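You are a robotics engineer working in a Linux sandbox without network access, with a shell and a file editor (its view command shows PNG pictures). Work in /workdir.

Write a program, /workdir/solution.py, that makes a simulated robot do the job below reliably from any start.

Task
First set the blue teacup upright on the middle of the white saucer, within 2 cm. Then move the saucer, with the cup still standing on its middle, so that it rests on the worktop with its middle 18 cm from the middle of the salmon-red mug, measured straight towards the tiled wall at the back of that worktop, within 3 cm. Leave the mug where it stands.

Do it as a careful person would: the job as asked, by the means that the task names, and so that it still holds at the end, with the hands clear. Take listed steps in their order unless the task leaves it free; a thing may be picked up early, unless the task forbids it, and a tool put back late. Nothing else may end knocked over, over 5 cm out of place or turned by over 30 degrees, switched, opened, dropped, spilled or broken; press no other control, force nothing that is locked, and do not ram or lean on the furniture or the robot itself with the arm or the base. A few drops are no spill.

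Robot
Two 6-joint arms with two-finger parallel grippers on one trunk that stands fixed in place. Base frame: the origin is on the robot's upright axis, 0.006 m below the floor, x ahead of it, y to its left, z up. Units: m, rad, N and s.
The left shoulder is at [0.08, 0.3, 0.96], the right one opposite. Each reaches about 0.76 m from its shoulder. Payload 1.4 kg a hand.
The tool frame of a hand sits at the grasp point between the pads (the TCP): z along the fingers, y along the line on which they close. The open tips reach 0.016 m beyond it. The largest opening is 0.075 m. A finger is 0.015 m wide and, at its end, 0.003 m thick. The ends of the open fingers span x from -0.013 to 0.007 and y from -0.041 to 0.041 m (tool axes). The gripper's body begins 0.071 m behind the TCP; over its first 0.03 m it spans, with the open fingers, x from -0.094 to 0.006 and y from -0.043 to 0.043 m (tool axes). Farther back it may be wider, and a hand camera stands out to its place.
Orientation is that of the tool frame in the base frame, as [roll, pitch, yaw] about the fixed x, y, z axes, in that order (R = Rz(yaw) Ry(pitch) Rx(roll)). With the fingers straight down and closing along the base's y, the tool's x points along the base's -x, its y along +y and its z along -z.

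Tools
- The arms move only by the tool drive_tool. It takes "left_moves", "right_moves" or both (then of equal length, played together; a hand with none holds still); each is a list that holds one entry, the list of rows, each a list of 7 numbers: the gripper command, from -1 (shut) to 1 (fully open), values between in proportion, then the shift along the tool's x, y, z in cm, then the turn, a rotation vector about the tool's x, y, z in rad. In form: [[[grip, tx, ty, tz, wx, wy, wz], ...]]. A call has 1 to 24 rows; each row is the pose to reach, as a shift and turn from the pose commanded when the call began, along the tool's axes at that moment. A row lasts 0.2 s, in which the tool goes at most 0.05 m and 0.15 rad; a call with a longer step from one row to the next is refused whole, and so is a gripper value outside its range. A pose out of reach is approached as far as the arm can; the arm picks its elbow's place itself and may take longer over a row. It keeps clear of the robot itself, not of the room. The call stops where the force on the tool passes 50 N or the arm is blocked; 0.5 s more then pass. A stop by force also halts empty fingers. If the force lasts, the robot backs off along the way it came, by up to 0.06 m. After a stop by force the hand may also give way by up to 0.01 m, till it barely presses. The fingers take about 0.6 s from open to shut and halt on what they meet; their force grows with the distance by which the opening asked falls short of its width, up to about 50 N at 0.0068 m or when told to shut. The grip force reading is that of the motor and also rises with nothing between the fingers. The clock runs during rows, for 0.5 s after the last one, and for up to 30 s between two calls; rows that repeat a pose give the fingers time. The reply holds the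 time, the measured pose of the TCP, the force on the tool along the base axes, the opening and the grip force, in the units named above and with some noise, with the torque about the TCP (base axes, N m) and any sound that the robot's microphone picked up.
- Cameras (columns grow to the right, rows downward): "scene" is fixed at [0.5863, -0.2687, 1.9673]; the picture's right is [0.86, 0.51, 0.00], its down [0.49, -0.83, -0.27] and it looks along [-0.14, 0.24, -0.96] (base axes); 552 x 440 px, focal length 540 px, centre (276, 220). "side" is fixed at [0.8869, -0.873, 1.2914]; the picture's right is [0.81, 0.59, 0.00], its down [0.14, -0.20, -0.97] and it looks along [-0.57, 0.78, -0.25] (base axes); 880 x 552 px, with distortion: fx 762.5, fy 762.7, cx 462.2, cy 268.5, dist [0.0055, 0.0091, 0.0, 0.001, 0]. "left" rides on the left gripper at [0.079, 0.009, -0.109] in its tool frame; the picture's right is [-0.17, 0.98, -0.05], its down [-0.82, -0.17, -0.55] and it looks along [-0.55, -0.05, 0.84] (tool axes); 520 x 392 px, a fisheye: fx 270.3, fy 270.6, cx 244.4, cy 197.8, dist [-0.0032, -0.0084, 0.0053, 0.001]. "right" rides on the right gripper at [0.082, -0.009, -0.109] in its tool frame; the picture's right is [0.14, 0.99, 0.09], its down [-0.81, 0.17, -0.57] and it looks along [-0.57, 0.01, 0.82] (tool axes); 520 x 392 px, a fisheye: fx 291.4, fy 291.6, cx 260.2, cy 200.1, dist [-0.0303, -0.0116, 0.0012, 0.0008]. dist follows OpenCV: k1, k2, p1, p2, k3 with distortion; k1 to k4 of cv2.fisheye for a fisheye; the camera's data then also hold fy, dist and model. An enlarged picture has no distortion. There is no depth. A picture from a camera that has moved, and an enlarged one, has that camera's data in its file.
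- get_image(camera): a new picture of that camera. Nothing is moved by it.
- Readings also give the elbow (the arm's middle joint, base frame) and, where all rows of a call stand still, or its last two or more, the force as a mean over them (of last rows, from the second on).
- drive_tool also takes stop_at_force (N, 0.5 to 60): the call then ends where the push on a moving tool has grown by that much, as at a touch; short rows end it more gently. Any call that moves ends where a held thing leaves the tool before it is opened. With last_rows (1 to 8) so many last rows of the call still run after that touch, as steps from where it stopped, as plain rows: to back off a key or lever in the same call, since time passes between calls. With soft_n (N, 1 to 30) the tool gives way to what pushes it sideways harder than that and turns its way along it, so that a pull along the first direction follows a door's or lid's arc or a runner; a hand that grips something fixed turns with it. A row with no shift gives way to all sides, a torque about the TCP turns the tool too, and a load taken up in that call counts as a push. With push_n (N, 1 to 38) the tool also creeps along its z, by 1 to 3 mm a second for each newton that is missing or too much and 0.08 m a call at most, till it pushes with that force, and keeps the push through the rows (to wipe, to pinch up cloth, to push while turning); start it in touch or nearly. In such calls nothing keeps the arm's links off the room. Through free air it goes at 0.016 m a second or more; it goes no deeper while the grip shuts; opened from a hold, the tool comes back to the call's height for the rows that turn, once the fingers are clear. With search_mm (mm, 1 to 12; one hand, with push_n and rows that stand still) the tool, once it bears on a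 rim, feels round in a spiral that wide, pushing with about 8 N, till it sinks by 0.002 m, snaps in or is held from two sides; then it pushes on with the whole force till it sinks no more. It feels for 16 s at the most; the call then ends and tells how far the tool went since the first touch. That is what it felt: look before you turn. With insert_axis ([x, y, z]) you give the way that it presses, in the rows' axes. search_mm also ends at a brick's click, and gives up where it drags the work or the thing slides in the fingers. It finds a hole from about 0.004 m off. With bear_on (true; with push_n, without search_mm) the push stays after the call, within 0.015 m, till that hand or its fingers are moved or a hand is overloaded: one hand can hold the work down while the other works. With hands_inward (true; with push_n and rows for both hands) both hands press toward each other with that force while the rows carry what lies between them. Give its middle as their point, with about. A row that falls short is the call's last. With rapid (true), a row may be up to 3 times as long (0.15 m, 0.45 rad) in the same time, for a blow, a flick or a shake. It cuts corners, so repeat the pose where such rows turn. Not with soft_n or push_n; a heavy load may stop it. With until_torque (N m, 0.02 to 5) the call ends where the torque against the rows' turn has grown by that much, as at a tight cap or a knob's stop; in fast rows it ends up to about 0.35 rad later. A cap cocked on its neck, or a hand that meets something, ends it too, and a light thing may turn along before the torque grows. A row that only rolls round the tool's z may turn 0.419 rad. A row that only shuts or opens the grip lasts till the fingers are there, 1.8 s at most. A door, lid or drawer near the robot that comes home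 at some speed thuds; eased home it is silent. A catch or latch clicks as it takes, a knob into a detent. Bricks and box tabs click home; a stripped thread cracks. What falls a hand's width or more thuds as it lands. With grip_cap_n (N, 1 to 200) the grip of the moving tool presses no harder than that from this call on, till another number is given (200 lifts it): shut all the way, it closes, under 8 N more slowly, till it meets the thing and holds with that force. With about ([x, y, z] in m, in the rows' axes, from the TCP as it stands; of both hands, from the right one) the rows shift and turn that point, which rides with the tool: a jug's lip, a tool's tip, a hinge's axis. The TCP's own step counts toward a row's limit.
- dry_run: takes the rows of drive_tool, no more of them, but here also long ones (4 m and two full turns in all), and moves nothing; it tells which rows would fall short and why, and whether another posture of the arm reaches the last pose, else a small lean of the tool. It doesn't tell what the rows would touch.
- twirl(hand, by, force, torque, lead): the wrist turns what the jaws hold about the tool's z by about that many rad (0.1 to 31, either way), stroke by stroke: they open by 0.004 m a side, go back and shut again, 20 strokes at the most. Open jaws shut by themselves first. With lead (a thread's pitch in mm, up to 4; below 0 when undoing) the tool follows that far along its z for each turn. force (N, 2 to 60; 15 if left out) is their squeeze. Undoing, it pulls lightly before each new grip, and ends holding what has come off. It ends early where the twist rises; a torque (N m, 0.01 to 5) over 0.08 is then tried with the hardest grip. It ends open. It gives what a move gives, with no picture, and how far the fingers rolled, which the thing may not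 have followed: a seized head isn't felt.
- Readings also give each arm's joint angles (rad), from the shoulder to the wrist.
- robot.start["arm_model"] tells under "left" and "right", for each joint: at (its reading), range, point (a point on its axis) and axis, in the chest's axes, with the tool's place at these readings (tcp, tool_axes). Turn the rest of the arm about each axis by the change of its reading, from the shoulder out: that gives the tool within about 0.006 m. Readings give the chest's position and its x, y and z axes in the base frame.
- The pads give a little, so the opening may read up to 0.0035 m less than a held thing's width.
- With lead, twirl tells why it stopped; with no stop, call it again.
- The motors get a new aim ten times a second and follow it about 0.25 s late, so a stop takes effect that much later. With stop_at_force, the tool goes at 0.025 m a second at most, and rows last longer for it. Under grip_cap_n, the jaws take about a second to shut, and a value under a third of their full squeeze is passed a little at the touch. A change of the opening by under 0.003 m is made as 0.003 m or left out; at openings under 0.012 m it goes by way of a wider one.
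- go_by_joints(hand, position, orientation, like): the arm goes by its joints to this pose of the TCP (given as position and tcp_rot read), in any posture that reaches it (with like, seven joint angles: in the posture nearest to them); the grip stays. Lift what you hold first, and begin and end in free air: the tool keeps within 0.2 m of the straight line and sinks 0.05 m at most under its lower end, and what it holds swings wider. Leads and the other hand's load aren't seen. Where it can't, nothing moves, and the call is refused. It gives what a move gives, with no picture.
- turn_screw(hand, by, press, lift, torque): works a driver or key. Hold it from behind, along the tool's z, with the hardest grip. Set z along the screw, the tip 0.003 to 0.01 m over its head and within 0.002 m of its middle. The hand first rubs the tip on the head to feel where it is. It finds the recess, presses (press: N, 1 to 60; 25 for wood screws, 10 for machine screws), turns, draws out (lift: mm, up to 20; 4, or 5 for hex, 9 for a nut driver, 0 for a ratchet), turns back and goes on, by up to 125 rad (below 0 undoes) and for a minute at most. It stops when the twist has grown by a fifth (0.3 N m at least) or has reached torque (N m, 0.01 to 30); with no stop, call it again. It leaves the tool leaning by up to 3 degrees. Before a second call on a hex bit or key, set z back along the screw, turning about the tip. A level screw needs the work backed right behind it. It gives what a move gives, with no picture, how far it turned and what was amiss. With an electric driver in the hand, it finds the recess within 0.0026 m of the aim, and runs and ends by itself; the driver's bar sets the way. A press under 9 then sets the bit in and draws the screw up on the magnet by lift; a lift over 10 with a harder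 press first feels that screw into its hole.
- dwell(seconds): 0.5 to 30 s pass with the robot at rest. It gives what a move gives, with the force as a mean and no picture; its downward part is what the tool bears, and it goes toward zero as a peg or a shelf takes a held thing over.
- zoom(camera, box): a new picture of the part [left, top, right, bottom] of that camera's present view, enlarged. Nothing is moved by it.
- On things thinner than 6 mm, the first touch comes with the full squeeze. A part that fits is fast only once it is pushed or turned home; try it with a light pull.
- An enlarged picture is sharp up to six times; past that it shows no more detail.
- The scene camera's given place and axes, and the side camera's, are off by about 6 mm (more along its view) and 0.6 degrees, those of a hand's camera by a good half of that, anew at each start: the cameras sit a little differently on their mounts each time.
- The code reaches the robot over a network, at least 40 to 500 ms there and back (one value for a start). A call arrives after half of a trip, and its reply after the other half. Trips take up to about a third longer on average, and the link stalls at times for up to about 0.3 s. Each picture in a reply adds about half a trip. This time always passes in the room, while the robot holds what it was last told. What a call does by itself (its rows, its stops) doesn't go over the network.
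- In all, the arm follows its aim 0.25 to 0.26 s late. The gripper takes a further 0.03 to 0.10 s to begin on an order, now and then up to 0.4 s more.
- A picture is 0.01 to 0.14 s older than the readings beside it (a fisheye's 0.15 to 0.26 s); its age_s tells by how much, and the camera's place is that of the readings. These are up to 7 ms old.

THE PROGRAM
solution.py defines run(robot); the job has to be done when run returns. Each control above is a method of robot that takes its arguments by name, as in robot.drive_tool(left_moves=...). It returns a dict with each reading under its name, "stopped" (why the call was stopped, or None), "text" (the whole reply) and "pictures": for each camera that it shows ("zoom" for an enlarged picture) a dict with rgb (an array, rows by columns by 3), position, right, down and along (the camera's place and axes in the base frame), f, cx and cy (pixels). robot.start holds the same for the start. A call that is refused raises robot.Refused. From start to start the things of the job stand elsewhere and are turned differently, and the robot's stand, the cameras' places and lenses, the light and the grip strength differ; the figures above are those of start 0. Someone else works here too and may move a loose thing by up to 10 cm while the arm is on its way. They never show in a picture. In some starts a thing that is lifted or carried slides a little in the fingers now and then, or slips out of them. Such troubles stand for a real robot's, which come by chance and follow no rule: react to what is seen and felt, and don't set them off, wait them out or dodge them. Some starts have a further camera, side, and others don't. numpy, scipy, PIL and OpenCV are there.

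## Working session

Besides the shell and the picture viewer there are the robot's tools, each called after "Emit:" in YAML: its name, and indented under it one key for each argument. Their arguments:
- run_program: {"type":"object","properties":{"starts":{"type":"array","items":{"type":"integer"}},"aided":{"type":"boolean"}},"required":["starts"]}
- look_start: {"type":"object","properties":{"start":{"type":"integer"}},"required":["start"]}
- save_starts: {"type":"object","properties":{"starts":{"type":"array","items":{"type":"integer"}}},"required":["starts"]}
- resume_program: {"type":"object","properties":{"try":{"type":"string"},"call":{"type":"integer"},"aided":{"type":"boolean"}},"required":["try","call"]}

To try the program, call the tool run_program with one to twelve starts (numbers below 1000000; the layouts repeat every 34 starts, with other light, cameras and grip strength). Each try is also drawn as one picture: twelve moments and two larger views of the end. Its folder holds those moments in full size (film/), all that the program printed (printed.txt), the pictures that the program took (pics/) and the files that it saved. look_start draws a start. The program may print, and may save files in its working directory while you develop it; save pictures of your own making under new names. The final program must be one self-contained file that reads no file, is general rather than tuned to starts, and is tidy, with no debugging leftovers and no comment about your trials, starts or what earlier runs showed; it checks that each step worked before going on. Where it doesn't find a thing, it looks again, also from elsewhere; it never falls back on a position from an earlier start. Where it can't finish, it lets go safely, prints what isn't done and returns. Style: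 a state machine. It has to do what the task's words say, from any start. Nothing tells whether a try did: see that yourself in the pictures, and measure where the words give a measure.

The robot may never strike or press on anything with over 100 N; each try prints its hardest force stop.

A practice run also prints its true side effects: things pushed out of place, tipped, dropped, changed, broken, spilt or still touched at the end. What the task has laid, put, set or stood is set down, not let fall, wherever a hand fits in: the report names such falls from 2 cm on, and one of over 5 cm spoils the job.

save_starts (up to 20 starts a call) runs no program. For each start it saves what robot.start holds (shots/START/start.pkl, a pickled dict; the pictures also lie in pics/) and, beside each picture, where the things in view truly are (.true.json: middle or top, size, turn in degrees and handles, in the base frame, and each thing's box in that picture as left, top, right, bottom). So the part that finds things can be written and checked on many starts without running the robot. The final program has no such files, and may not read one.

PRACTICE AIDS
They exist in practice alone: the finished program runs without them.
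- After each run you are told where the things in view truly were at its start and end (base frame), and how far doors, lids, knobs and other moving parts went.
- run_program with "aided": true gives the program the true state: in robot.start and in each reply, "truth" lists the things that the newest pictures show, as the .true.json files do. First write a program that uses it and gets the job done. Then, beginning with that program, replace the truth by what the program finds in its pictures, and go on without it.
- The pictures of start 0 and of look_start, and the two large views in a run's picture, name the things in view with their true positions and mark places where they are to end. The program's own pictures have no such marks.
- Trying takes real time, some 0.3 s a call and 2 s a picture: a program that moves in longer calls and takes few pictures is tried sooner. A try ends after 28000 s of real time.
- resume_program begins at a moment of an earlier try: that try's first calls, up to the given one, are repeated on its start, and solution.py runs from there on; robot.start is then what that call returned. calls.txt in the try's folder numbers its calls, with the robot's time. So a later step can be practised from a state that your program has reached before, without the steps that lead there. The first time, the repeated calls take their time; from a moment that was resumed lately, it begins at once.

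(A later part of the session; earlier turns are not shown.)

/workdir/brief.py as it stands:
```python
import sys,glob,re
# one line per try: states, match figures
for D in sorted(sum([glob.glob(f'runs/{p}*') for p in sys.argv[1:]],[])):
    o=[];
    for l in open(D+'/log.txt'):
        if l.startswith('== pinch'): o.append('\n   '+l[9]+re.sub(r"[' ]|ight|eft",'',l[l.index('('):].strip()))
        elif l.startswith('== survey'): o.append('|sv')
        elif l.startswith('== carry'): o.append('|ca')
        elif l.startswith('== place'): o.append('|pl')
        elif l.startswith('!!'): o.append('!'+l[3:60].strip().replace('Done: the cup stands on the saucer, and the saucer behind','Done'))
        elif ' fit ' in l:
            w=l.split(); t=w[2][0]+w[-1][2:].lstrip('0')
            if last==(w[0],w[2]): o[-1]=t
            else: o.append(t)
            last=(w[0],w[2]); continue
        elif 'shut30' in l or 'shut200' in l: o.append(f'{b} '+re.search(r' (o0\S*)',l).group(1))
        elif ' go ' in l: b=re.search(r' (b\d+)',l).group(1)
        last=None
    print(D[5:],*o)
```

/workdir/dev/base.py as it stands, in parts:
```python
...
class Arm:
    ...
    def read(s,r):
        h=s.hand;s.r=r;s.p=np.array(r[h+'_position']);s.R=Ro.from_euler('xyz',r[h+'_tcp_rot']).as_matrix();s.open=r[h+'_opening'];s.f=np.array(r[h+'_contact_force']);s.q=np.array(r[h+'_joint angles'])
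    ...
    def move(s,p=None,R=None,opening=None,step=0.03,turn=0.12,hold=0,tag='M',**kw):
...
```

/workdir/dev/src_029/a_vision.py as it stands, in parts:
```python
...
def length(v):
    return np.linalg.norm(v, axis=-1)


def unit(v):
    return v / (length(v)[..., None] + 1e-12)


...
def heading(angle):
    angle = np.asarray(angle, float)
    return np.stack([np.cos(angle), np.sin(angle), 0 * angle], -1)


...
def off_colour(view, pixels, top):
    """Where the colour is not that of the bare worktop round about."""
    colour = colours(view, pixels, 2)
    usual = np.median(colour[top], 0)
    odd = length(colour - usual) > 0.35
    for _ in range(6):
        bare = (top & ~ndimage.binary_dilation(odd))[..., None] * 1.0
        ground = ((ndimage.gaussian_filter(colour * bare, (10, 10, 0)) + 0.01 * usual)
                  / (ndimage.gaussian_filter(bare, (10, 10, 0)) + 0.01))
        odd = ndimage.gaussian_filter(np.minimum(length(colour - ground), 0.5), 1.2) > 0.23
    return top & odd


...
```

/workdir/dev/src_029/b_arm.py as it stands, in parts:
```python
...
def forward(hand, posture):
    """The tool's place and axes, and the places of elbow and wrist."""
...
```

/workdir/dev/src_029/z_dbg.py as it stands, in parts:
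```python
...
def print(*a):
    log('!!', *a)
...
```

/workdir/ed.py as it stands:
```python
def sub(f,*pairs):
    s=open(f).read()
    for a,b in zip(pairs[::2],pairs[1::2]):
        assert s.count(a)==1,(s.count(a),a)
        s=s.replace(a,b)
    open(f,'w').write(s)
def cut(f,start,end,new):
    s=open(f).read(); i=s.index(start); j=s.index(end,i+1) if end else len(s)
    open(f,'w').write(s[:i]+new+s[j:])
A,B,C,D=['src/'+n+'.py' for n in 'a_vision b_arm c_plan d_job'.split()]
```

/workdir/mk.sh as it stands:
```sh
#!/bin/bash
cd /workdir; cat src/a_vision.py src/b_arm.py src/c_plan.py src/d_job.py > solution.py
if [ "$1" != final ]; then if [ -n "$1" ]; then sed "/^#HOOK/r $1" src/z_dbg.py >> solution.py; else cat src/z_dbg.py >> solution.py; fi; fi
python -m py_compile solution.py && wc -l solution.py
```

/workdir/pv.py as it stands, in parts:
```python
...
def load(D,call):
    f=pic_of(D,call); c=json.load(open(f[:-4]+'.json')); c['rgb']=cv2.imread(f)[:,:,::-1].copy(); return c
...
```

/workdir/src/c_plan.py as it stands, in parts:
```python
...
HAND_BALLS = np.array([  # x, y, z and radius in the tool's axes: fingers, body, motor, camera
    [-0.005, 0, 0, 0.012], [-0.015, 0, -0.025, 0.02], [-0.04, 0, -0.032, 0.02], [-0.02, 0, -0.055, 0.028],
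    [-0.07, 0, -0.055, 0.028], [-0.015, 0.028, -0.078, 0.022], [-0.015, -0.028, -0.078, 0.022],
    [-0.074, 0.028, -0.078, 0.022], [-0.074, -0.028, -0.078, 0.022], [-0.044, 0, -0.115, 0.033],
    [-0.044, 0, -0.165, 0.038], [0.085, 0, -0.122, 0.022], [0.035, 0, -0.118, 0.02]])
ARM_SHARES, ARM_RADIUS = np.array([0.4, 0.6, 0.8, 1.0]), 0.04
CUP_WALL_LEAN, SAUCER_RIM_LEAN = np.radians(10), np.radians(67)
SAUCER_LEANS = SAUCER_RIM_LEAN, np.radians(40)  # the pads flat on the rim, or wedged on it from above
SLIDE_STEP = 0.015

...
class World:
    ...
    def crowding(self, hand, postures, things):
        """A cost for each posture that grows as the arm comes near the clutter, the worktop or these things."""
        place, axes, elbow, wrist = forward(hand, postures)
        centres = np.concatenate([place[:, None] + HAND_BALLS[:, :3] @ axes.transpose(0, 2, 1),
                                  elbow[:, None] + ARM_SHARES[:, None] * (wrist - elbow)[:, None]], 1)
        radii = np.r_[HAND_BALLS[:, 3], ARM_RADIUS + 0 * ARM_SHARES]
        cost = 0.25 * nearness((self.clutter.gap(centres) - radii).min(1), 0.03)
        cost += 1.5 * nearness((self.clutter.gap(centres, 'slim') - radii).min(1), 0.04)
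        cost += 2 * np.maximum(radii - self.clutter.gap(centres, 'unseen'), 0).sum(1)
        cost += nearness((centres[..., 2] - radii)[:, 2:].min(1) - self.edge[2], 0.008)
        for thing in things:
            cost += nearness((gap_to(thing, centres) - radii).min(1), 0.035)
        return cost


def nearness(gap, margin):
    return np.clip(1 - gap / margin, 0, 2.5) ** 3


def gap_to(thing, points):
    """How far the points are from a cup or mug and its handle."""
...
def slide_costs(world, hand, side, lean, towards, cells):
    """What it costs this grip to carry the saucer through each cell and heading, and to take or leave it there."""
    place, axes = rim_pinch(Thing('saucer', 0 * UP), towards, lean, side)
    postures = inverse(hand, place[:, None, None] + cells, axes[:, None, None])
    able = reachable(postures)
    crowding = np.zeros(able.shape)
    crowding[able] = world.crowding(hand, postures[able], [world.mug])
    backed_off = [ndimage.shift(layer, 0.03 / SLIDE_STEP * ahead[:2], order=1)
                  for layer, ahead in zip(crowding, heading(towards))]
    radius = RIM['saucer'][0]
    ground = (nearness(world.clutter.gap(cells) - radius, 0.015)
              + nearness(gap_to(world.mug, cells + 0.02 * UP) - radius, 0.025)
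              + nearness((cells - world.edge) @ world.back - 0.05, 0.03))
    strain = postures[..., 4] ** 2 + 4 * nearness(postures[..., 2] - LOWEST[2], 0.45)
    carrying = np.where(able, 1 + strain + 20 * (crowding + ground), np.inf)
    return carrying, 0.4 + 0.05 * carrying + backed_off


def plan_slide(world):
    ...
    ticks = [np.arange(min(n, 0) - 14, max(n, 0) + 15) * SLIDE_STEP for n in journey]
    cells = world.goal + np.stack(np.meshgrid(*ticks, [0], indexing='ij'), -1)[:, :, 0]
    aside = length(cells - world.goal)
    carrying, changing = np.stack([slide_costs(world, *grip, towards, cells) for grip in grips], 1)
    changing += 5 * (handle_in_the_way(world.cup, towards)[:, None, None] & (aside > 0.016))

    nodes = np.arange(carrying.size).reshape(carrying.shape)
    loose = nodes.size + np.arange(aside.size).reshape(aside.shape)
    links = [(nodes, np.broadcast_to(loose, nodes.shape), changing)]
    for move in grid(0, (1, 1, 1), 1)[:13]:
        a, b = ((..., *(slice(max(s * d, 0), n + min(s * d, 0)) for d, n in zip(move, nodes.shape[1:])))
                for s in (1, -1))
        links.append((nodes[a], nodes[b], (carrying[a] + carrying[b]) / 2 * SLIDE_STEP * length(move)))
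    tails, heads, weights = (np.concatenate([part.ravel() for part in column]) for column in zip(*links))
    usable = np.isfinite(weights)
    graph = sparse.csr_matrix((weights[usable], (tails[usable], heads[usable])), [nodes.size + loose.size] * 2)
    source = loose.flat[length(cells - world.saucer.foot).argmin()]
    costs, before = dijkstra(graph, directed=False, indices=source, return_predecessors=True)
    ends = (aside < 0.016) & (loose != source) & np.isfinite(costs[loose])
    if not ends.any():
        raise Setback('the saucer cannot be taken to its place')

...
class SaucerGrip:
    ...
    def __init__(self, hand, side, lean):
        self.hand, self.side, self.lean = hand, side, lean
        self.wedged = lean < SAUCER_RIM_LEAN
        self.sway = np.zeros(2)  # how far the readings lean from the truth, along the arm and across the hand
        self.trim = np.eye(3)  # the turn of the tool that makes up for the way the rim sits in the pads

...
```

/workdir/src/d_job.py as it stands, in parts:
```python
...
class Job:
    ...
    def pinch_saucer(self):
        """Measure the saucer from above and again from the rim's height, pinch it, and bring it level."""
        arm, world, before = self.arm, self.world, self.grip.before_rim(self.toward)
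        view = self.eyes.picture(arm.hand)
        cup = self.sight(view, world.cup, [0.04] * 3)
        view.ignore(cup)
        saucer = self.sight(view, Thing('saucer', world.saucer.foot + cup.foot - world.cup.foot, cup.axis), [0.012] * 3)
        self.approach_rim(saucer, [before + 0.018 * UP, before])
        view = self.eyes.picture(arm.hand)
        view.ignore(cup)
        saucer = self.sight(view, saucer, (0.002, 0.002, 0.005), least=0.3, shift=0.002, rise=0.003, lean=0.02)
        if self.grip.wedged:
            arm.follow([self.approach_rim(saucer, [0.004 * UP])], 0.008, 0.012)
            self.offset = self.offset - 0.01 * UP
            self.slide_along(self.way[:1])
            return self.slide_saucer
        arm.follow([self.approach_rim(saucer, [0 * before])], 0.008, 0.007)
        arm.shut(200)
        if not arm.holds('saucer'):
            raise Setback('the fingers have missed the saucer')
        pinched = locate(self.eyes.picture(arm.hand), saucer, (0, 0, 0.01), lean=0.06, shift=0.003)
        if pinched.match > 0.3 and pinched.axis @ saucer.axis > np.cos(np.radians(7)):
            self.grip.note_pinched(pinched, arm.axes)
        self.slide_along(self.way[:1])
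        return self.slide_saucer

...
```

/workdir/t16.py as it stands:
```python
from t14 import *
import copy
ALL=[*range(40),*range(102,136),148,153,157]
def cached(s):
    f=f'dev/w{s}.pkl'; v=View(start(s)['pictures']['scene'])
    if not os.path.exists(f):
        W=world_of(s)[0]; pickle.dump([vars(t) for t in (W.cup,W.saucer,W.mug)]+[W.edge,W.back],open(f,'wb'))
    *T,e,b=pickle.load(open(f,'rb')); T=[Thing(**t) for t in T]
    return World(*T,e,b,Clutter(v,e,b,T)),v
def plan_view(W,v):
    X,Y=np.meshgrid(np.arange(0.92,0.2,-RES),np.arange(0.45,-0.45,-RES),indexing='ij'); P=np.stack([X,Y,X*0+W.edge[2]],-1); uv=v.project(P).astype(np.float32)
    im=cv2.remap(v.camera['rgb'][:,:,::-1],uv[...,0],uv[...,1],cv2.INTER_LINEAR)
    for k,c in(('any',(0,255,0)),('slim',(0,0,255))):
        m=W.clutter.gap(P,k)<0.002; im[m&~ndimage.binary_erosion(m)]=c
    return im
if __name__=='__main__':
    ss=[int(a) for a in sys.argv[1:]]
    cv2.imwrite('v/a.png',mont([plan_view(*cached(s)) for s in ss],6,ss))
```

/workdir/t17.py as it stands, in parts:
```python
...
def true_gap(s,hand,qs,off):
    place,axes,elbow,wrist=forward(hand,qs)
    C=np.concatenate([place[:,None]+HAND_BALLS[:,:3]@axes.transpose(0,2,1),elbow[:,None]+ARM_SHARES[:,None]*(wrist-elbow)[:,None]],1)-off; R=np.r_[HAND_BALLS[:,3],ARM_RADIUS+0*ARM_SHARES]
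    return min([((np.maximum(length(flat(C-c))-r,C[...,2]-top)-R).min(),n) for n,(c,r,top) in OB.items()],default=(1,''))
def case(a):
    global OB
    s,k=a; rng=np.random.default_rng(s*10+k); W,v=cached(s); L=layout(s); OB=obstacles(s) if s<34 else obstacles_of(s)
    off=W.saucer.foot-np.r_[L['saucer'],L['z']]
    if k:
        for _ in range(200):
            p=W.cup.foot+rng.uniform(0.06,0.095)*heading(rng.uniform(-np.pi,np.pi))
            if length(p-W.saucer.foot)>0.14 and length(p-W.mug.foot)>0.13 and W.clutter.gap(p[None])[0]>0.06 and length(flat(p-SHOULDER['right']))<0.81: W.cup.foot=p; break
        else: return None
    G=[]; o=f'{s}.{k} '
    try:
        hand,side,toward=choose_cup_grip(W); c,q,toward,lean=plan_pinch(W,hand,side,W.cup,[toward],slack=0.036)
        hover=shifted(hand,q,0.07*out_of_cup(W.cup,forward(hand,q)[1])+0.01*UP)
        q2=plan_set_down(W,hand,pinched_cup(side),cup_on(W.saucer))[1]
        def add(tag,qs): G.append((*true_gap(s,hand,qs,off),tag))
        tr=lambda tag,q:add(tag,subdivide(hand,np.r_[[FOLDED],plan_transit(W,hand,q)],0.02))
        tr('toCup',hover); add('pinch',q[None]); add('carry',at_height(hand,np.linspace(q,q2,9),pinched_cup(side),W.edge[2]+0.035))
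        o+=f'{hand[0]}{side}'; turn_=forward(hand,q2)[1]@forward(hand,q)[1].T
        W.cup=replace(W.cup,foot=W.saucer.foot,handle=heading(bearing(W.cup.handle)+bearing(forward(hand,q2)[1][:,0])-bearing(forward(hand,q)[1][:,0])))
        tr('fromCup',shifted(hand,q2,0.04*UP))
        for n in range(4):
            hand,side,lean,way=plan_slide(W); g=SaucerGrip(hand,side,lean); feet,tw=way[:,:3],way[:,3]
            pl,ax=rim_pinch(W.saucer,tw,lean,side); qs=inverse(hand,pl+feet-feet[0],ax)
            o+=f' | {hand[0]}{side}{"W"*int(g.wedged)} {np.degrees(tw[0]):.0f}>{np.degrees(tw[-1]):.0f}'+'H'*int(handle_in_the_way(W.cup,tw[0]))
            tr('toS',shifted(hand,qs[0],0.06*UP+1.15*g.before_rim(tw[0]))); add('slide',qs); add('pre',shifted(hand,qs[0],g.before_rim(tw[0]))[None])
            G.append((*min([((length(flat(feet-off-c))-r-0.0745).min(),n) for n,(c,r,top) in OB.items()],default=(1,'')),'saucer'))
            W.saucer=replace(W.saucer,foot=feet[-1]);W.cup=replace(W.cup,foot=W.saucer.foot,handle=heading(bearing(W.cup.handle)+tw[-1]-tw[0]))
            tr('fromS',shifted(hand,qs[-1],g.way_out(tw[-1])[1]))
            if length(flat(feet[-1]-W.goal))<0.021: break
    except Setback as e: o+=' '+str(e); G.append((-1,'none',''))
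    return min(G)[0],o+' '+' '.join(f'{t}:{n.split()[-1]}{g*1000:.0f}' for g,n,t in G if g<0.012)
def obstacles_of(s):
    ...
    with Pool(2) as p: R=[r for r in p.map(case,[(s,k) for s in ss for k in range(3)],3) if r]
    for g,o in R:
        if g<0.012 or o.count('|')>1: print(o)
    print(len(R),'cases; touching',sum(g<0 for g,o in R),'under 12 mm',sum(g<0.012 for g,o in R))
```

```bash
cd /workdir && for s in 5 7 19; do echo "--- $s"; sed -n '/== pinch_saucer/,$p' runs/031_start$s/log.txt | grep -vE " fit | search |== (sur|rea|with|let)| b3[01] |o0.024" | sed -E 's/ e[0-9.]+ / /; s/T\[[^]]*\]y[-0-9]+t[0-9]+//' | cut -c1-150 | head -34; done
```

```text
--- 5
== pinch_saucer call 35 t=55.3 ('right', 1, 30)
  37 go [ 380 -136  939] err[-1  0 -2] b39 L0.0 o0.0272  S[459 -83 912]y-145t0
  39 go [ 398 -129  919] err[-1 -1 -1] b39 L0.0 o0.0272  S[459 -83 912]y-145t0
  40 go [ 400 -127  918] err[2 1 2] b39 L0.0 o0.0122  S[459 -83 912]y-145t0
  41 go [ 405 -125  917] err[ 6  3 11] b41 L0.0 o0.0122  S[461 -81 912]y-143t0
== slide_saucer call 42 t=63.5 
  43 go [425 -69 919] err[ 9  1 13] b42 L0.0 o0.0125  S[495 -46 912]y-167t0
!! slide_saucer: the cup has shifted on the saucer
  53 go [ 455  -24 1041] err[ 1 -1  0] b19 L0.0 o0.0301  S[495 -46 912]y-167t0
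== pinch_cup call 53 t=86.2 ('left', -1, -50)
  55 go [ 463  -21 1003] err[-2  0  0] b14 L0.0 o0.0301  S[495 -46 912]y-167t0
  57 go [ 466  -18 1002] err[-1  0  0] b14 L0.0 o0.0301  S[495 -46 912]y-167t0
  58 go [456 -12 963] err[ 0 -1 -3] b9 L0.0 o0.0301  S[495 -46 912]y-167t0
  59 shut7 [455 -11 968] o0.0054  S[495 -46 912]y-167t0
  60 shut15 [455 -11 968] o0.0054  S[495 -46 912]y-167t0
  61 shut30 [455 -11 968] o0.0051  S[495 -46 912]y-167t0
== carry_cup call 61 t=96.3 
  62 go [453  -8 992] err[ 2 -1 -1] b12 L1.5 o0.0051  S[495 -46 912]y-167t0
  64 go [481  -3 999] err[ 3 -2  4] b14 L1.5 o0.0051  S[495 -46 912]y-167t0
== place_cup call 64 t=100.4 
  66 go [482  -5 986] err[0 1 3] b13 L1.5 o0.0051  S[495 -46 912]y-167t0
  68 go [479  -3 974] err[ 0  0 -1] b11 L1.5 o0.0051  S[495 -46 912]y-167t0
  69 go [480  -3 968] err[ 0  0 -1] b11 L1.5 o0.0051  S[495 -46 912]y-167t0
  70 go [477  -2 967] err[-2  1  2] b11 L0.0 o0.0051  S[495 -46 912]y-167t0
  71 go [480  -6 969] err[-1  0  0] b11 L0.0 o0.0131  S[495 -46 912]y-167t0
  72 go [481  -6 967] err[ 1  0 -2] b11 L0.0 o0.032  S[495 -46 912]y-167t0
  73 go [ 486   -6 1016] err[0 0 4] b17 L0.0 o0.032  S[495 -46 912]y-167t0
== pinch_saucer call 80 t=126.6 ('right', 1, 40)
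  85 go [ 444 -100  918] err[2 1 2] b39 L0.0 o0.0125  S[495 -46 912]y-167t0
  86 go [448 -99 917] err[ 5  3 10] b41 L0.0 o0.0125  S[496 -45 912]y-165t0
== slide_saucer call 87 t=135.0 
  88 go [457 -31 918] err[ 8 -2 11] b41 L0.0 o0.0122  S[514   7 912]y-179t0
  90 go [480  79 919] err[ 5  1 12] b41 L0.0 o0.0122  S[531 125 912]y-173t0
  92 go [557 136 921] err[ 4 -1 14] b41 L0.0 o0.0122  S[597 193 912]y-158t0
--- 7
== pinch_saucer call 34 t=47.6 ('right', -1, 50)
  36 go [ 401 -270  960] err[ 1 -1 -2] b42 L0.0 o0.0269  S[ 458 -203  915]y13t0
  38 go [ 410 -258  939] err[ 0 -1  0] b42 L0.0 o0.0269  S[ 458 -203  915]y13t0
  39 go [ 410 -258  936] err[ 0 -1  0] b42 L0.0 o0.0138  S[ 458 -203  915]y13t0
  40 go [ 414 -257  932] err[4 0 7] b44 L0.0 o0.011  S[ 459 -202  915]y14t0
== slide_saucer call 41 t=55.3 
  42 go [ 476 -216  932] err[-1  3  6] b44 L0.0 o0.0113  S[ 510 -155  915]y24t0
  44 go [ 530 -158  932] err[1 1 8] b44 L0.0 o0.011  S[563 -97 915]y25t0
  46 go [557 -93 934] err[3 1 9] b45 L0.0 o0.011  S[590 -33 915]y25t0
!! Done: the cup stands on the saucer, and the saucer behind the mug.
!! END cup [1 4] t0 saucer [3 2] t=80.5
--- 19
== pinch_saucer call 41 t=73.0 ('left', 1, -20)
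  43 go [435 -11 971] err[0 0 0] b40 L0.0 o0.027  S[522 -36 926]y-74t0
  45 go [453  -9 948] err[ 0  1 -2] b39 L0.0 o0.027  S[522 -36 926]y-74t0
  46 go [452 -10 947] err[-1  0  0] b39 L0.0 o0.012  S[523 -36 926]y-74t0
  47 go [455 -12 943] err[ 3 -2  7] b41 L0.0 o0.0122  S[523 -37 926]y-74t0
== slide_saucer call 48 t=81.8 
  49 go [525 -24 941] err[-1 -4  5] b40 L0.0 o0.0122  S[587 -44 926]y-69t0
  51 go [629  73 949] err[ 1 -5 13] b42 L0.0 o0.0124  S[682  10 926]y-103t0
!! slide_saucer: the cup has shifted on the saucer
  61 go [ 635   32 1043] err[-2 -3  1] b45 L0.0 o0.0488  S[682   9 926]y-103t0
== pinch_cup call 61 t=114.9 ('left', -1, -30)
  63 go [636  41 990] err[ -1  -1 -12] b41 L0.0 o0.0488  S[682   9 926]y-103t0
  65 go [ 638   47 1007] err[ 0 -1  4] b42 L0.0 o0.0488  S[682   9 926]y-103t0
  66 go [651  37 973] err[1 0 2] b42 L0.0 o0.0488  S[682   9 926]y-103t0
  67 shut7 [652  37 973] o0.0114  S[682   9 926]y-103t0
  68 shut15 [644  40 962] o0.005  S[682   9 926]y-103t0
  69 shut30 [644  41 962] o0.005  S[682   9 926]y-103t0
== carry_cup call 69 t=127.2 
  70 go [635  47 966] err[ -5   3 -20] b39 L1.5 o0.005  S[682   9 926]y-103t0
  71 go [637  45 981] err[-2  1 -5] b40 L3.4 o0.005  S[682   9 926]y-103t0
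  72 go [638  44 980] err[-1  1 -5] b41 L3.9 o0.005  S[682   9 926]y-103t0
  73 go [639  44 983] err[ 0  1 -3] b41 L4.4 o0.005  S[682   9 926]y-103t0
  75 go [626  60 984] err[ 0  1 -3] b43 L4.4 o0.005  S[682   9 926]y-103t0
== place_cup call 75 t=136.4 
  77 go [624  50 981] err[-1 -1  3] b42 L4.4 o0.005  S[682   9 926]y-103t0
  79 go [623  53 965] err[-1 -1 -3] b41 L4.4 o0.005  S[682   9 926]y-103t0
  80 go [624  53 963] err[ 0 -1  1] b41 L4.4 o0.005  S[682   9 926]y-103t0
  81 go [624  54 960] err[ 0 -1  1] b42 L0.0 o0.0048  S[682   9 926]y-103t0
  82 go [641  44 974] err[-5  1 -4] b41 L0.0 o0.0211  S[682   9 926]y-103t0
  83 go [641  44 973] err[ 0  0 -1] b40 L0.0 o0.0492  S[682   9 926]y-103t0
  84 go [ 626   57 1013] err[-1 -1 -1] b40 L0.0 o0.0492  S[682   9 926]y-103t0
  91 go [ 605    0 1022] err[ 0 -2 -3] b40 L0.0 o0.0252  S[682   9 926]y-103t0
== pinch_saucer call 91 t=168.5 ('left', 1, 0)
  93 go [595   4 965] err[ 0 -1 -4] b40 L0.0 o0.0252  S[682   9 926]y-103t0
```

```bash
cd /workdir && python - <<'E'
from ed import *
sub(C,"SAUCER_LEANS = SAUCER_RIM_LEAN, np.radians(40)  # the pads flat on the rim, or wedged on it from above\n",
"SAUCER_LEANS = SAUCER_RIM_LEAN, np.radians(40)  # the rim pinched flat or, where room is short, hooked from above\n",
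"self.wedged = lean","self.hooked = lean",
"    return carrying, 0.4 + 0.05 * carrying + backed_off\n",
"    return carrying, 0.05 * carrying + (0.4 + np.array(backed_off) if lean == SAUCER_RIM_LEAN else 1.4 + crowding)\n",
"""        links.append((nodes[a], nodes[b], (carrying[a] + carrying[b]) / 2 * SLIDE_STEP * length(move)))
""","""        sideways = (heading(towards + np.pi / 2)[:, :2] @ unit(move[1:]))[:, None, None]
        effort = carrying + 30 * hooked * sideways ** 2  # a hooked saucer only follows along the fingers
        links.append((nodes[a], nodes[b], (effort[a] + effort[b]) / 2 * SLIDE_STEP * length(move)))
""",
"    links = [(nodes,","    hooked = np.reshape([lean < SAUCER_RIM_LEAN for *_, lean in grips], (-1, 1, 1, 1))\n    links = [(nodes,")
sub(D,"self.grip.wedged","self.grip.hooked")
s=open('t17.py').read().replace('g.wedged','g.hooked')
s=s.replace("def add(tag,qs): G.append((*true_gap(s,hand,qs,off),tag))","def add(tag,qs): G.append((*true_gap(s,hand,qs,off),tag)); CR.append((s,k,tag,W.crowding(hand,qs,[W.mug]).max(),G[-1][0],mug_gap(W,hand,qs)))")
s=s.replace("G=[]; o=","G=[]; CR=[]; o=").replace("for g,n,t in G if g<0.012)","for g,n,t in G if g<0.012),CR")
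s=s.replace("    for g,o in R:\n","    pickle.dump(sum([r[2] for r in R],[]),open('dev/cr.pkl','wb')); R=[r[:2] for r in R]\n    for g,o in R:\n").replace("o.count('|')>1","o.count('|')>1 or 'W' in o")
s=s.replace("def case(a):","""def mug_gap(W,hand,qs):
    place,axes,elbow,wrist=forward(hand,qs)
    C=np.concatenate([place[:,None]+HAND_BALLS[:,:3]@axes.transpose(0,2,1),elbow[:,None]+ARM_SHARES[:,None]*(wrist-elbow)[:,None]],1); R=np.r_[HAND_BALLS[:,3],ARM_RADIUS+0*ARM_SHARES]
    return (gap_to(W.mug,C)-R).min()
def case(a):""")
open('t17.py','w').write(s)
E
./mk.sh final; time OMP_NUM_THREADS=1 python t17.py | tail -n +2
```

```text
1181 solution.py
21.0 r1 | l-1 -30>-10 | l1 -70>-30 | l1W -30>0 pinch:bottle2 carry:bottle3 slide:bottle1 fromS:bottle9
21.1 r1 | l-1 -30>20 | l1 -70>-30 | l1W -30>0 toCup:bottle11
21.2 r1 | r1 -30>70 | l1W -40>0 toCup:bottle4 carry:bottle-3 slide:bottle4
35.0 r-1 | r-1 30>60 slide:trivet8
35.1 r-1 | l1 -30>-20 | r-1 -10>60 
35.2 r1 | r-1 50>60 slide:trivet8
123.0 r-1 | r-1 -10>60 | l1W -40>-10 
123.1 r-1 | l-1 -20>-20 | r-1 -20>60 | l1W -40>-10 carry:bottle9 saucer:trivet3 saucer:trivet3
123.2 r1 | r-1 -10>40 | l1W -40>-10 toCup:bottle3 carry:bottle10 slide:bottle-1
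157.0 r-1 | l-1 -40>0 | l1 -70>-30 | l1W -30>-10 
157.1 r1 | l-1 -40>-40 | r-1 40>60 | l1W -40>-10 carry:bottle-2 fromS:trivet10
157.2 r-1 | l-1 -40>-40 | r-1 60>60 | l1W -40>-10 carry:bottle4 fromS:trivet10
231 cases; touching 3 under 12 mm 9
real	3m18.681s
user	6m14.278s
sys	0m9.962s
```

```bash
cd /workdir && python - <<'E'
import pickle,collections
R=pickle.load(open('dev/cr.pkl','rb'))
for tag in ('toCup','pinch','carry','fromCup','toS','slide','fromS'):
    r=sorted([x for x in R if x[2]==tag],key=lambda x:-x[3])[:9]
    print(tag,' '.join(f'{s}.{k}:{c:.1f}/{g*1000:.0f}' for s,k,t,c,g,m in r))
r=sorted(R,key=lambda x:x[5]); seen=set()
for s,k,t,c,g,m in r:
    if m<0.02 and (s%34,t) not in seen: seen.add((s%34,t)); print(f'{s}.{k}{t}:{m*1000:.0f}',end=' ')
E
./mk.sh
```

```text
toCup 157.1:4.1/23 157.2:3.9/22 21.2:3.3/4 1.1:2.8/136 1.0:2.0/159 157.0:2.0/41 123.2:1.8/3 108.2:1.6/75 35.1:1.5/89
pinch 21.0:2.3/2 19.2:1.9/17 157.2:1.6/13 123.2:1.4/13 157.1:1.4/24 157.0:1.4/13 21.2:1.3/24 35.0:1.0/56 35.1:1.0/39
carry 157.1:5.7/-2 157.2:4.2/4 21.2:3.7/-3 35.2:3.2/85 134.2:3.2/38 157.0:2.8/14 21.0:2.2/3 19.2:1.9/17 123.2:1.7/10
fromCup 108.2:4.2/54 21.0:2.2/76 21.1:2.2/76 21.2:2.2/76 4.0:2.1/174 4.1:2.1/174 4.2:2.1/174 157.0:1.8/99 157.2:1.8/99
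toS 35.0:1.9/137 157.0:1.3/29 108.0:0.9/141 108.1:0.9/141 108.2:0.9/141 125.0:0.6/89 125.1:0.6/89 125.2:0.6/89 21.0:0.5/24
slide 1.0:6.9/13 1.1:6.9/13 1.2:6.9/13 157.2:4.1/18 157.1:4.1/18 21.2:3.8/4 35.1:3.2/47 157.0:2.6/25 32.0:2.5/29
fromS 157.1:4.5/10 157.2:4.5/10 1.0:4.4/14 1.1:4.4/14 1.2:4.4/14 21.2:4.2/47 21.0:4.2/47 21.1:4.2/47 21.2:4.0/26
21.2fromS:-21 134.2carry:-16 123.0slide:-11 1.2carry:3 1.2pinch:5 35.1slide:5 21.0pre:7 32.2pinch:8 157.0toS:8 125.0slide:8 134.0slide:9 131.1carry:13 134.0fromS:16 1.2toCup:16 134.2fromCup:17 125.0fromS:18 33.1carry:19 124.1slide:19 1237 solution.py
```

Emit:
run_program:
  starts: [21,123,157]
  aided: true

```text
start 21: the program ran to its end; ended at 262 s after 145 calls; force stops 0; side effects: none; picture: runs/032_start21/film.png
truly, at the start (base frame, m): teacup middle [0.671, -0.026, 0.934], turned -102.0 degrees; saucer middle [0.515, -0.142, 0.913], turned 89.0 degrees; deep worktop top [0.874, -0.013, 0.903], turned -84.0 degrees; kitchen roll middle [0.442, 0.409, 1.021], turned 173.0 degrees; bag of flour middle [0.502, -0.457, 0.997], turned 164.0 degrees; top drawer unit drawer middle [0.591, -0.376, 0.772], slid to 0.0 (shut 0.0, open 0.475); mug middle [0.437, 0.203, 0.952], turned 96.0 degrees; second drawer unit drawer middle [0.591, -0.376, 0.628], slid to 0.0 (shut 0.0, open 0.475); trivet middle [0.691, -0.234, 0.912], turned -74.0 degrees; teaspoon middle [0.698, -0.433, 0.91], turned 17.0 degrees; condiment bottle middle [0.551, 0.048, 1.02], turned 19.0 degrees
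truly, at the end (base frame, m): teacup middle [0.594, 0.211, 0.94], turned -13.0 degrees; saucer middle [0.584, 0.213, 0.913], turned 145.0 degrees; deep worktop top [0.874, -0.013, 0.903], turned -84.0 degrees; mug middle [0.4, 0.216, 0.952], turned 95.0 degrees; kitchen roll middle [0.442, 0.409, 1.021], turned 173.0 degrees; bag of flour middle [0.502, -0.457, 0.997], turned 164.0 degrees; condiment bottle middle [0.551, 0.048, 1.02], turned 19.0 degrees; lid middle [0.551, 0.048, 1.131], turned 19.0 degrees
truly, parts that move: top drawer unit drawer slides from 0 (shut) to 475 (open) mm: 0 at the start, 0 to 0 on the way, 0 at the end; second drawer unit drawer slides from 0 (shut) to 475 (open) mm: 0 at the start, 0 to 0 on the way, 0 at the end

start 123: the program ran to its end; ended at 763 s after 547 calls; force stops 0; side effects: teacup tipped; mug tipped; mug was pushed out of place; mug was to be left alone; picture: runs/032_start123/film.png
truly, at the start (base frame, m): teacup middle [0.671, -0.026, 0.934], turned -102.0 degrees; saucer middle [0.515, -0.142, 0.913], turned 89.0 degrees; deep worktop top [0.874, -0.013, 0.903], turned -84.0 degrees; kitchen roll middle [0.442, 0.409, 1.021], turned 173.0 degrees; bag of flour middle [0.502, -0.457, 0.997], turned 164.0 degrees; top drawer unit drawer middle [0.591, -0.376, 0.772], slid to 0.0 (shut 0.0, open 0.475); mug middle [0.437, 0.203, 0.952], turned 96.0 degrees; second drawer unit drawer middle [0.591, -0.376, 0.628], slid to 0.0 (shut 0.0, open 0.475); trivet middle [0.691, -0.234, 0.912], turned -74.0 degrees; teaspoon middle [0.698, -0.433, 0.91], turned 17.0 degrees; condiment bottle middle [0.551, 0.048, 1.02], turned 19.0 degrees
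truly, at the end (base frame, m): teacup middle [0.648, 0.165, 0.941], turned -79.0 degrees; saucer middle [0.635, 0.196, 0.913], turned 173.0 degrees; deep worktop top [0.874, -0.013, 0.903], turned -84.0 degrees; mug middle [0.405, 0.244, 0.935], turned 133.0 degrees; kitchen roll middle [0.442, 0.409, 1.021], turned 173.0 degrees; bag of flour middle [0.502, -0.457, 0.997], turned 164.0 degrees; condiment bottle middle [0.551, 0.048, 1.02], turned 20.0 degrees; lid middle [0.551, 0.048, 1.131], turned 20.0 degrees
truly, parts that move: top drawer unit drawer slides from 0 (shut) to 475 (open) mm: 0 at the start, 0 to 0 on the way, 0 at the end; second drawer unit drawer slides from 0 (shut) to 475 (open) mm: 0 at the start, 0 to 0 on the way, 0 at the end

start 157: the program ran to its end; ended at 534 s after 273 calls; force stops 0; side effects: mug was pushed out of place; mug was to be left alone; picture: runs/032_start157/film.png
truly, at the start (base frame, m): teacup middle [0.671, -0.026, 0.934], turned -102.0 degrees; saucer middle [0.515, -0.142, 0.913], turned 89.0 degrees; deep worktop top [0.874, -0.013, 0.903], turned -84.0 degrees; kitchen roll middle [0.442, 0.409, 1.021], turned 173.0 degrees; bag of flour middle [0.502, -0.457, 0.997], turned 164.0 degrees; top drawer unit drawer middle [0.591, -0.376, 0.772], slid to 0.0 (shut 0.0, open 0.475); mug middle [0.437, 0.203, 0.952], turned 96.0 degrees; second drawer unit drawer middle [0.591, -0.376, 0.628], slid to 0.0 (shut 0.0, open 0.475); trivet middle [0.691, -0.234, 0.912], turned -74.0 degrees; teaspoon middle [0.698, -0.433, 0.91], turned 17.0 degrees; condiment bottle middle [0.551, 0.048, 1.02], turned 19.0 degrees
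truly, at the end (base frame, m): teacup middle [0.555, 0.225, 0.94], turned -100.0 degrees; saucer middle [0.557, 0.227, 0.913], turned 87.0 degrees; deep worktop top [0.874, -0.013, 0.903], turned -84.0 degrees; mug middle [0.365, 0.242, 0.952], turned 79.0 degrees; kitchen roll middle [0.442, 0.409, 1.021], turned 173.0 degrees; bag of flour middle [0.502, -0.457, 0.997], turned 164.0 degrees; condiment bottle middle [0.551, 0.048, 1.02], turned 19.0 degrees; lid middle [0.551, 0.048, 1.131], turned 19.0 degrees
truly, parts that move: top drawer unit drawer slides from 0 (shut) to 475 (open) mm: 0 at the start, 0 to 0 on the way, 0 at the end; second drawer unit drawer slides from 0 (shut) to 475 (open) mm: 0 at the start, 0 to 0 on the way, 0 at the end
```

```bash
cd /workdir; python brief.py 032 | sed -E 's/ [scm]\.(00|[5-9][0-9])//g' | cut -c1-200; ls runs/032_start21/pics | head -5; ls runs/032_start21/pics | wc -l
```

```text
032_start123 |sv c.16 
   c(r,-1,30) b52 o0.0049 |ca |pl |sv 
   s(r,-1,-10) b66 o0.0012 s.46 |sv 
   s(l,1,-40) s.43 s.46 |sv 
   c(l,1,-15) b20 o0.0049 |ca |pl |sv 
   s(l,1,-10) s.33 s.33 |sv c.27 c.14 c.11 c.10 m.16 m.18 m.15 c.15 c.08 c.11 m.32 m.19 m.14 c.18 c.20 c.11 c.37 c.27 c.28 c.34 m.32 m.26 m.18 c.22 c.11 c.34 m.38 
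   c(r,1,15) c.32 !pinch_cup: the cup is not where it was |sv c.27 c.12 c.11 c.10 m.16 m.18 m.16 c.14 c.10 c.11 m.33 m.21 m.14 c.20 c.26 c.37 c.40 c.28 c.24 c.29 m.31 m.28 m.15 c.22 c.18 c.32 m.37 
   c(r,1,10) c.44 c.32 !pinch_cup: the cup is not where it was |sv c.30 c.11 c.24 c.07 m.19 m.16 m.18 c.10 c.09 c.09 c.20 c.23 c.28 c.22 m.29 m.20 m.13 c.17 c.22 c.36 c.08 c.22 c.24 c.32 m.19 m.22 m.1
   c(r,1,5) c.34 !pinch_cup: the cup is not where it was |sv c.30 c.08 c.07 c.11 m.19 m.17 m.18 c.10 c.09 c.11 c.20 c.22 c.28 c.24 m.28 m.19 m.12 c.18 c.23 c.38 c.26 c.26 c.34 m.15 m.25 m.13 c.12 c.16
   c(r,1,5) c.43 c.32 !pinch_cup: the cup is not where it was |sv c.30 c.12 c.11 c.09 m.21 m.15 m.18 c.10 c.08 c.10 c.19 c.30 c.28 c.22 m.31 m.20 m.24 c.18 c.22 c.37 c.13 c.27 c.29 c.28 m.15 m.25 m.14
   c(r,1,5) c.37 !pinch_cup: the cup is not where it was |sv c.30 c.12 c.07 c.12 m.22 m.15 m.18 c.12 c.09 c.10 c.19 c.30 c.27 c.27 m.30 m.19 m.13 c.18 c.37 c.22 c.38 c.30 c.26 c.32 m.16 m.25 m.21 c.15
   c(r,1,5) c.36 !pinch_cup: the cup is not where it was |sv c.31 c.09 c.10 c.11 m.20 m.17 m.19 c.11 c.08 c.08 c.19 c.24 c.27 c.23 m.33 m.19 m.13 c.18 c.24 c.38 c.08 c.32 c.23 c.33 m.26 m.13 m.15 c.21
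   c(r,1,5) c.43 c.35 !pinch_cup: the cup is not where it was |sv c.30 c.22 c.10 c.09 m.20 m.15 m.18 c.10 c.08 c.10 c.20 c.23 c.29 c.26 m.29 m.25 m.20 c.16 c.36 c.22 c.31 c.23 c.34 m.25 m.24 m.14 c.12
   c(r,1,0) c.38 c.18 !pinch_cup: the cup is not where it was |sv c.29 c.24 c.23 c.07 m.21 m.17 m.19 c.22 c.12 c.17 c.25 c.24 c.25 m.19 m.15 m.27 c.20 c.11 c.33 c.13 c.14 c.21 c.24 m.27 m.14 m.14 c.23
032_start157 |sv c.12 
   c(r,-1,30) c.34 !pinch_cup: the cup is not where it was |sv c.11 
   c(r,-1,20) b35 o0.0032 |ca |pl |sv 
   s(r,-1,-10) b66 o0.0007 s.42 |sv 
   s(l,1,-50) b69 o0.0011 s.46 |sv 
   s(l,1,-30) !pinch_saucer: the cup has shifted on the saucer |sv 
   s(l,1,-30) s.49 !slide_saucer: the cup has shifted on the saucer |sv 
   c(l,1,-30) b31 o0.0047 |ca |pl |sv 
   s(l,1,-20) |sv 
   s(l,1,-20) |sv 
   s(l,1,-20) s.42 |sv 
   s(l,-1,20) |sv 
   s(l,-1,10) |sv 
   s(l,-1,20) |sv !Not done: the saucer is not in its place behind the mug. !END cup [ 0 11] t0 saucer [19 38] t=531.5
032_start21 |sv c.15 
   c(r,-1,35) c.28 !pinch_cup: the cup is not where it was |sv c.13 
   c(r,1,15) b37 o0.0031 |ca !carry_cup: stopped in row 7 (right hand): the held thing |sv c.16 
   c(r,1,15) b34 o0.0044 |ca |pl |sv 
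   s(r,-1,0) b67 o0.0016 |sv 
   s(l,1,-50) |sv 
   s(l,1,0) |sv 
   s(l,-1,10) |sv !Done !END cup [-3  1] t0 saucer [3 1] t=260.3
000_left.json
000_left.png
000_right.json
000_right.png
000_scene.json
124
```

```bash
cd /workdir && for s in 21 123; do echo "--- $s"; sed -n "/== pinch_saucer.*left/,\$p" runs/032_start$s/log.txt | grep -vE " fit (cup|saucer)| search |== (sur|rea|with)" | sed -E 's/ e[0-9.]+ / /; s/ax.*//' | cut -c1-150 | head -22; done; cat pv.py; ls runs/032_start21/film runs/032_start123/film
```

```text
--- 21
== pinch_saucer call 86 t=159.2 ('left', 1, -50)
  88 go [641 134 956] err[ 1  1 -1] b42 L0.0 o0.025 T[697  69 940]y-19t0 S[698  69 913]y139t0
  90 go [647 118 934] err[-2  0 -2] b42 L0.0 o0.025 T[697  69 940]y-19t0 S[698  69 913]y139t0
  91 go [651 117 935] err[-2  0  2] b44 L0.0 o0.0122 T[698  69 940]y-19t0 S[700  68 913]y138t0
  92 go [653 116 935] err[-3 -1 11] b44 L0.0 o0.0122 T[699  68 940]y-20t0 S[701  68 913]y138t0
== slide_saucer call 93 t=167.7 
  94 go [653 140 935] err[ 4 -6 10] b45 L0.0 o0.0122 T[697  83 940]y-28t0 S[699  82 913]y129t0
  96 go [627 190 935] err[ 7 -4 11] b45 L0.0 o0.0122 T[675 137 940]y-24t0 S[678 137 913]y133t0
  98 go [564 239 936] err[ 6 -3 12] b45 L0.0 o0.0122 T[626 199 940]y-9t0 S[628 199 913]y148t0
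  100 go [555 245 936] err[ 6 -2 11] b45 L0.0 o0.0122 T[617 207 940]y-9t0 S[620 207 913]y149t0
== let_go call 101 t=187.4 
  102 go [555 245 936] err[0 0 0] b45 L0.0 o0.0242 T[617 207 940]y-9t0 S[620 207 913]y149t0
  103 go [537 247 969] err[-1 -1  0] b45 L0.0 o0.0242 T[617 207 940]y-9t0 S[620 207 913]y149t0
  104 go [ 217  167 1060] err[-3  0  2] b30 L0.0 o0.0242 T[617 207 940]y-9t0 S[620 207 913]y149t0
  108 fit mug [402 218 905] 
  108 fit mug [402 218 905] 
  110 go [ 516  220 1014] err[-1  1  0] b40 L0.0 o0.027 T[617 207 940]y-9t0 S[620 207 913]y149t0
== pinch_saucer call 110 t=205.2 ('left', 1, 0)
  112 go [533 204 961] err[ 0 -1 -1] b43 L0.0 o0.027 T[617 207 940]y-9t0 S[620 207 913]y149t0
  114 go [547 202 939] err[-2  1 -2] b43 L0.0 o0.027 T[617 207 940]y-9t0 S[620 207 913]y149t0
  115 go [548 202 936] err[-1  0 -1] b43 L0.0 o0.0122 T[618 207 940]y-8t0 S[621 207 913]y149t0
  116 go [551 201 934] err[ 3 -1  7] b45 L0.0 o0.0122 T[621 206 940]y-8t0 S[623 206 913]y149t0
--- 123
== pinch_saucer call 63 t=119.2 ('left', 1, -40)
  65 go [641 147 955] err[ 0  0 -3] b42 L0.0 o0.0258 T[700  99 940]y-52t0 S[698  97 913]y160t0
  67 go [648 133 943] err[ 1 -2 10] b44 L0.0 o0.0258 T[709  90 940]y-49t0 S[707  87 913]y162t0
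  68 go [646 135 932] err[-1  0 -2] b42 L-1.1 o0.0258 T[709  90 940]y-49t0 S[707  87 913]y162t0
  69 go [649 133 935] err[ 2 -2  5] b44 L-1.1 o0.0116 T[710  91 940]y-50t0 S[707  88 913]y162t0
  70 go [653 132 933] err[ 6 -2 14] b46 L-1.1 o0.0119 T[713  88 940]y-51t0 S[711  86 913]y161t0
== slide_saucer call 71 t=130.1 
  72 go [603 170 929] err[ 6 -5 10] b45 L-1.1 o0.0119 T[649 154 944]y-42t10 S[667 136 919]y171t10
  74 go [551 213 929] err[ 7 -4 10] b46 L-1.1 o0.0119 T[599 200 944]y-33t10 S[620 186 918]y180t10
== let_go call 75 t=142.2 
  76 go [555 212 934] err[ 4 -1  5] b47 L0.0 o0.0246 T[608 196 940]y-34t0 S[621 186 913]y179t0
  77 go [534 215 963] err[1 0 1] b46 L0.0 o0.0249 T[608 196 940]y-34t0 S[621 186 913]y179t0
  78 go [ 210  153 1062] err[0 0 3] b30 L0.0 o0.0249 T[608 196 940]y-34t0 S[621 186 913]y179t0
  82 fit mug [425 188 912] 
  82 fit mug [425 188 912] 
  83 go [ 562  192 1048] err[14 -2  2] b22 L0.0 o0.0339 T[608 196 940]y-34t0 S[621 186 913]y179t0
== pinch_cup call 83 t=160.2 ('left', 1, -15)
  85 go [ 567  204 1004] err[0 0 1] b19 L0.0 o0.0339 T[608 196 940]y-34t0 S[621 186 913]y179t0
  87 go [563 202 997] err[ 0 -1 -3] b18 L0.0 o0.0339 T[608 196 940]y-34t0 S[621 186 913]y179t0
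  88 go [570 201 960] err[-1 -1 -6] b18 L0.0 o0.0339 T[608 196 940]y-34t0 S[621 186 913]y179t0
  89 go [572 202 971] err[ 2 -1  5] b20 L1.2 o0.0339 T[608 196 940]y-34t0 S[621 186 913]y179t0
  90 shut7 [569 203 971] o0.0055 T[610 201 944]y-24t7 S[621 186 913]y179t0
from lib import *
import sys
# pv.py W run:call ...   (call = number of the call, as in log.txt)
def pic_of(D,call):
    calls=[l.split() for l in open(D+'/calls.txt')]
    k=[int(c[0]) for c in calls if c[-1] in('get_image','zoom')].index(call)
    return [f for f in sorted(glob.glob(D+'/pics/*.png')) if '/000_' not in f][k]
def load(D,call):
    f=pic_of(D,call); c=json.load(open(f[:-4]+'.json')); c['rgb']=cv2.imread(f)[:,:,::-1].copy(); return c
if __name__=='__main__':
    W=int(sys.argv[1]); ims=[]
    for a in sys.argv[2:]:
        r,s,c=a.split(':'); i=cv2.imread(pic_of(f'runs/{r}_start{s}',int(c))); ims.append(cv2.resize(i,(W,int(W*i.shape[0]/i.shape[1])),interpolation=cv2.INTER_AREA))
    cv2.imwrite('v/a.png',mont(ims,min(len(ims),1800//W),sys.argv[2:]))
runs/032_start123/film:
00_0s.png
01_32s.png
02_76s.png
03_111s.png
04_162s.png
05_237s.png
06_311s.png
07_466s.png
08_531s.png
09_598s.png
10_698s.png
11_763s.png

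runs/032_start21/film:
00_0s.png
01_20s.png
02_43s.png
03_57s.png
04_78s.png
05_97s.png
06_119s.png
07_149s.png
08_168s.png
09_196s.png
10_243s.png
11_262s.png
```

```bash
cd /workdir && python - <<'E'
from ed import *
sub(C,"SAUCER_LEANS = SAUCER_RIM_LEAN, np.radians(40)  # the rim pinched flat or, where room is short, hooked from above\n",
"SAUCER_LEANS = SAUCER_RIM_LEAN, *np.radians([40, 22])  # the rim is pinched flat or, where room is short, hooked\n",
"""            cost += nearness((gap_to(thing, centres) - radii).min(1), 0.035)
""","""            gap = (gap_to(thing, centres) - radii).min(1)
            cost += nearness(gap, 0.035) + 10 * nearness(gap, 0.014)
""")
s=open('t17.py').read()
s=s.replace("CR.append((s,k,tag,W.crowding(hand,qs,[W.mug]).max(),G[-1][0],mug_gap(W,hand,qs)))","CR.append((s,k,tag,W.crowding(hand,qs,[W.mug]).max(),G[-1][0],mug_gap(W,hand,qs))); G.append((CR[-1][-1],'mug',tag))")
s=s.replace('{"W"*int(g.hooked)}','{("W%d"%round(np.degrees(lean)))*int(g.hooked)}').replace("range(4):\n            hand,side,lean","range(6):\n            hand,side,lean")
open('t17.py','w').write(s)
E
./mk.sh final; time OMP_NUM_THREADS=1 python t17.py 21 123 157 1 35 103 32 134 125 131 33 124 | tail -n +2
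```

```text
1182 solution.py
21.0 r1 | l-1 -30>-10 | r-1 -10>30 | l1W40 -50>-30 | l1W22 -30>-10 pinch:bottle2 carry:bottle3 slide:bottle5 slide:bottle5 slide:mug11
21.1 r1 | l-1 -30>20 | l1W40 -50>-30 | l1W22 -30>-10 toCup:bottle11 slide:bottle11 slide:bottle-0 slide:mug11
21.2 r1 | r1 -30>70 | l1W40 -40>-30 | l1W22 -30>-10 toCup:bottle4 carry:bottle-3 slide:bottle4 slide:mug11
123.0 r-1 | r-1 -10>60 | l1W40 -40>-20 | l1W22 -30>-10 slide:mug11 slide:mug12
123.1 r-1 | l-1 -20>-20 | r-1 -20>60 | l1W40 -40>-20 | l1W22 -30>-10 carry:bottle9 saucer:trivet3 saucer:trivet3 slide:mug11 slide:mug12
123.2 r1 | r-1 -10>40 | l1W40 -40>-20 | l1W22 -30>-10 toCup:bottle3 carry:bottle10 slide:bottle-1 slide:mug11 slide:mug12
157.0 r-1 | l1 -10>-20 | r-1 -10>60 | l1W40 -40>-20 | l1W22 -20>-10 fromS:trivet10 slide:mug12
157.1 r1 | l-1 -40>-40 | r-1 40>60 | l-1W22 -30>10 carry:bottle-2 slide:bottle0 fromS:bottle11 toS:bottle9 slide:bottle9 slide:mug9 pre:bottle9 fromS:mug9
157.2 r-1 | l-1 -40>-40 | r-1 60>60 | l1W40 -40>-30 | l1W22 -30>-10 carry:bottle4 fromS:trivet10 slide:mug12
1.2 r1 | r-1 70>70 pinch:mug10 carry:mug7
35.0 r-1 | r-1 30>60 slide:trivet8
35.1 r-1 | l1 -30>-20 | r-1 -10>60 
35.2 r1 | r-1 50>60 slide:trivet8
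134.0 r1 | r1 0>50 slide:mug9
134.1 r1 | r1 0>50 slide:mug9
134.2 r-1 | r1 0>50 toCup:mug10 slide:mug9
36 cases; touching 4 under 12 mm 15
real	0m51.574s
user	1m31.674s
sys	0m4.076s
```

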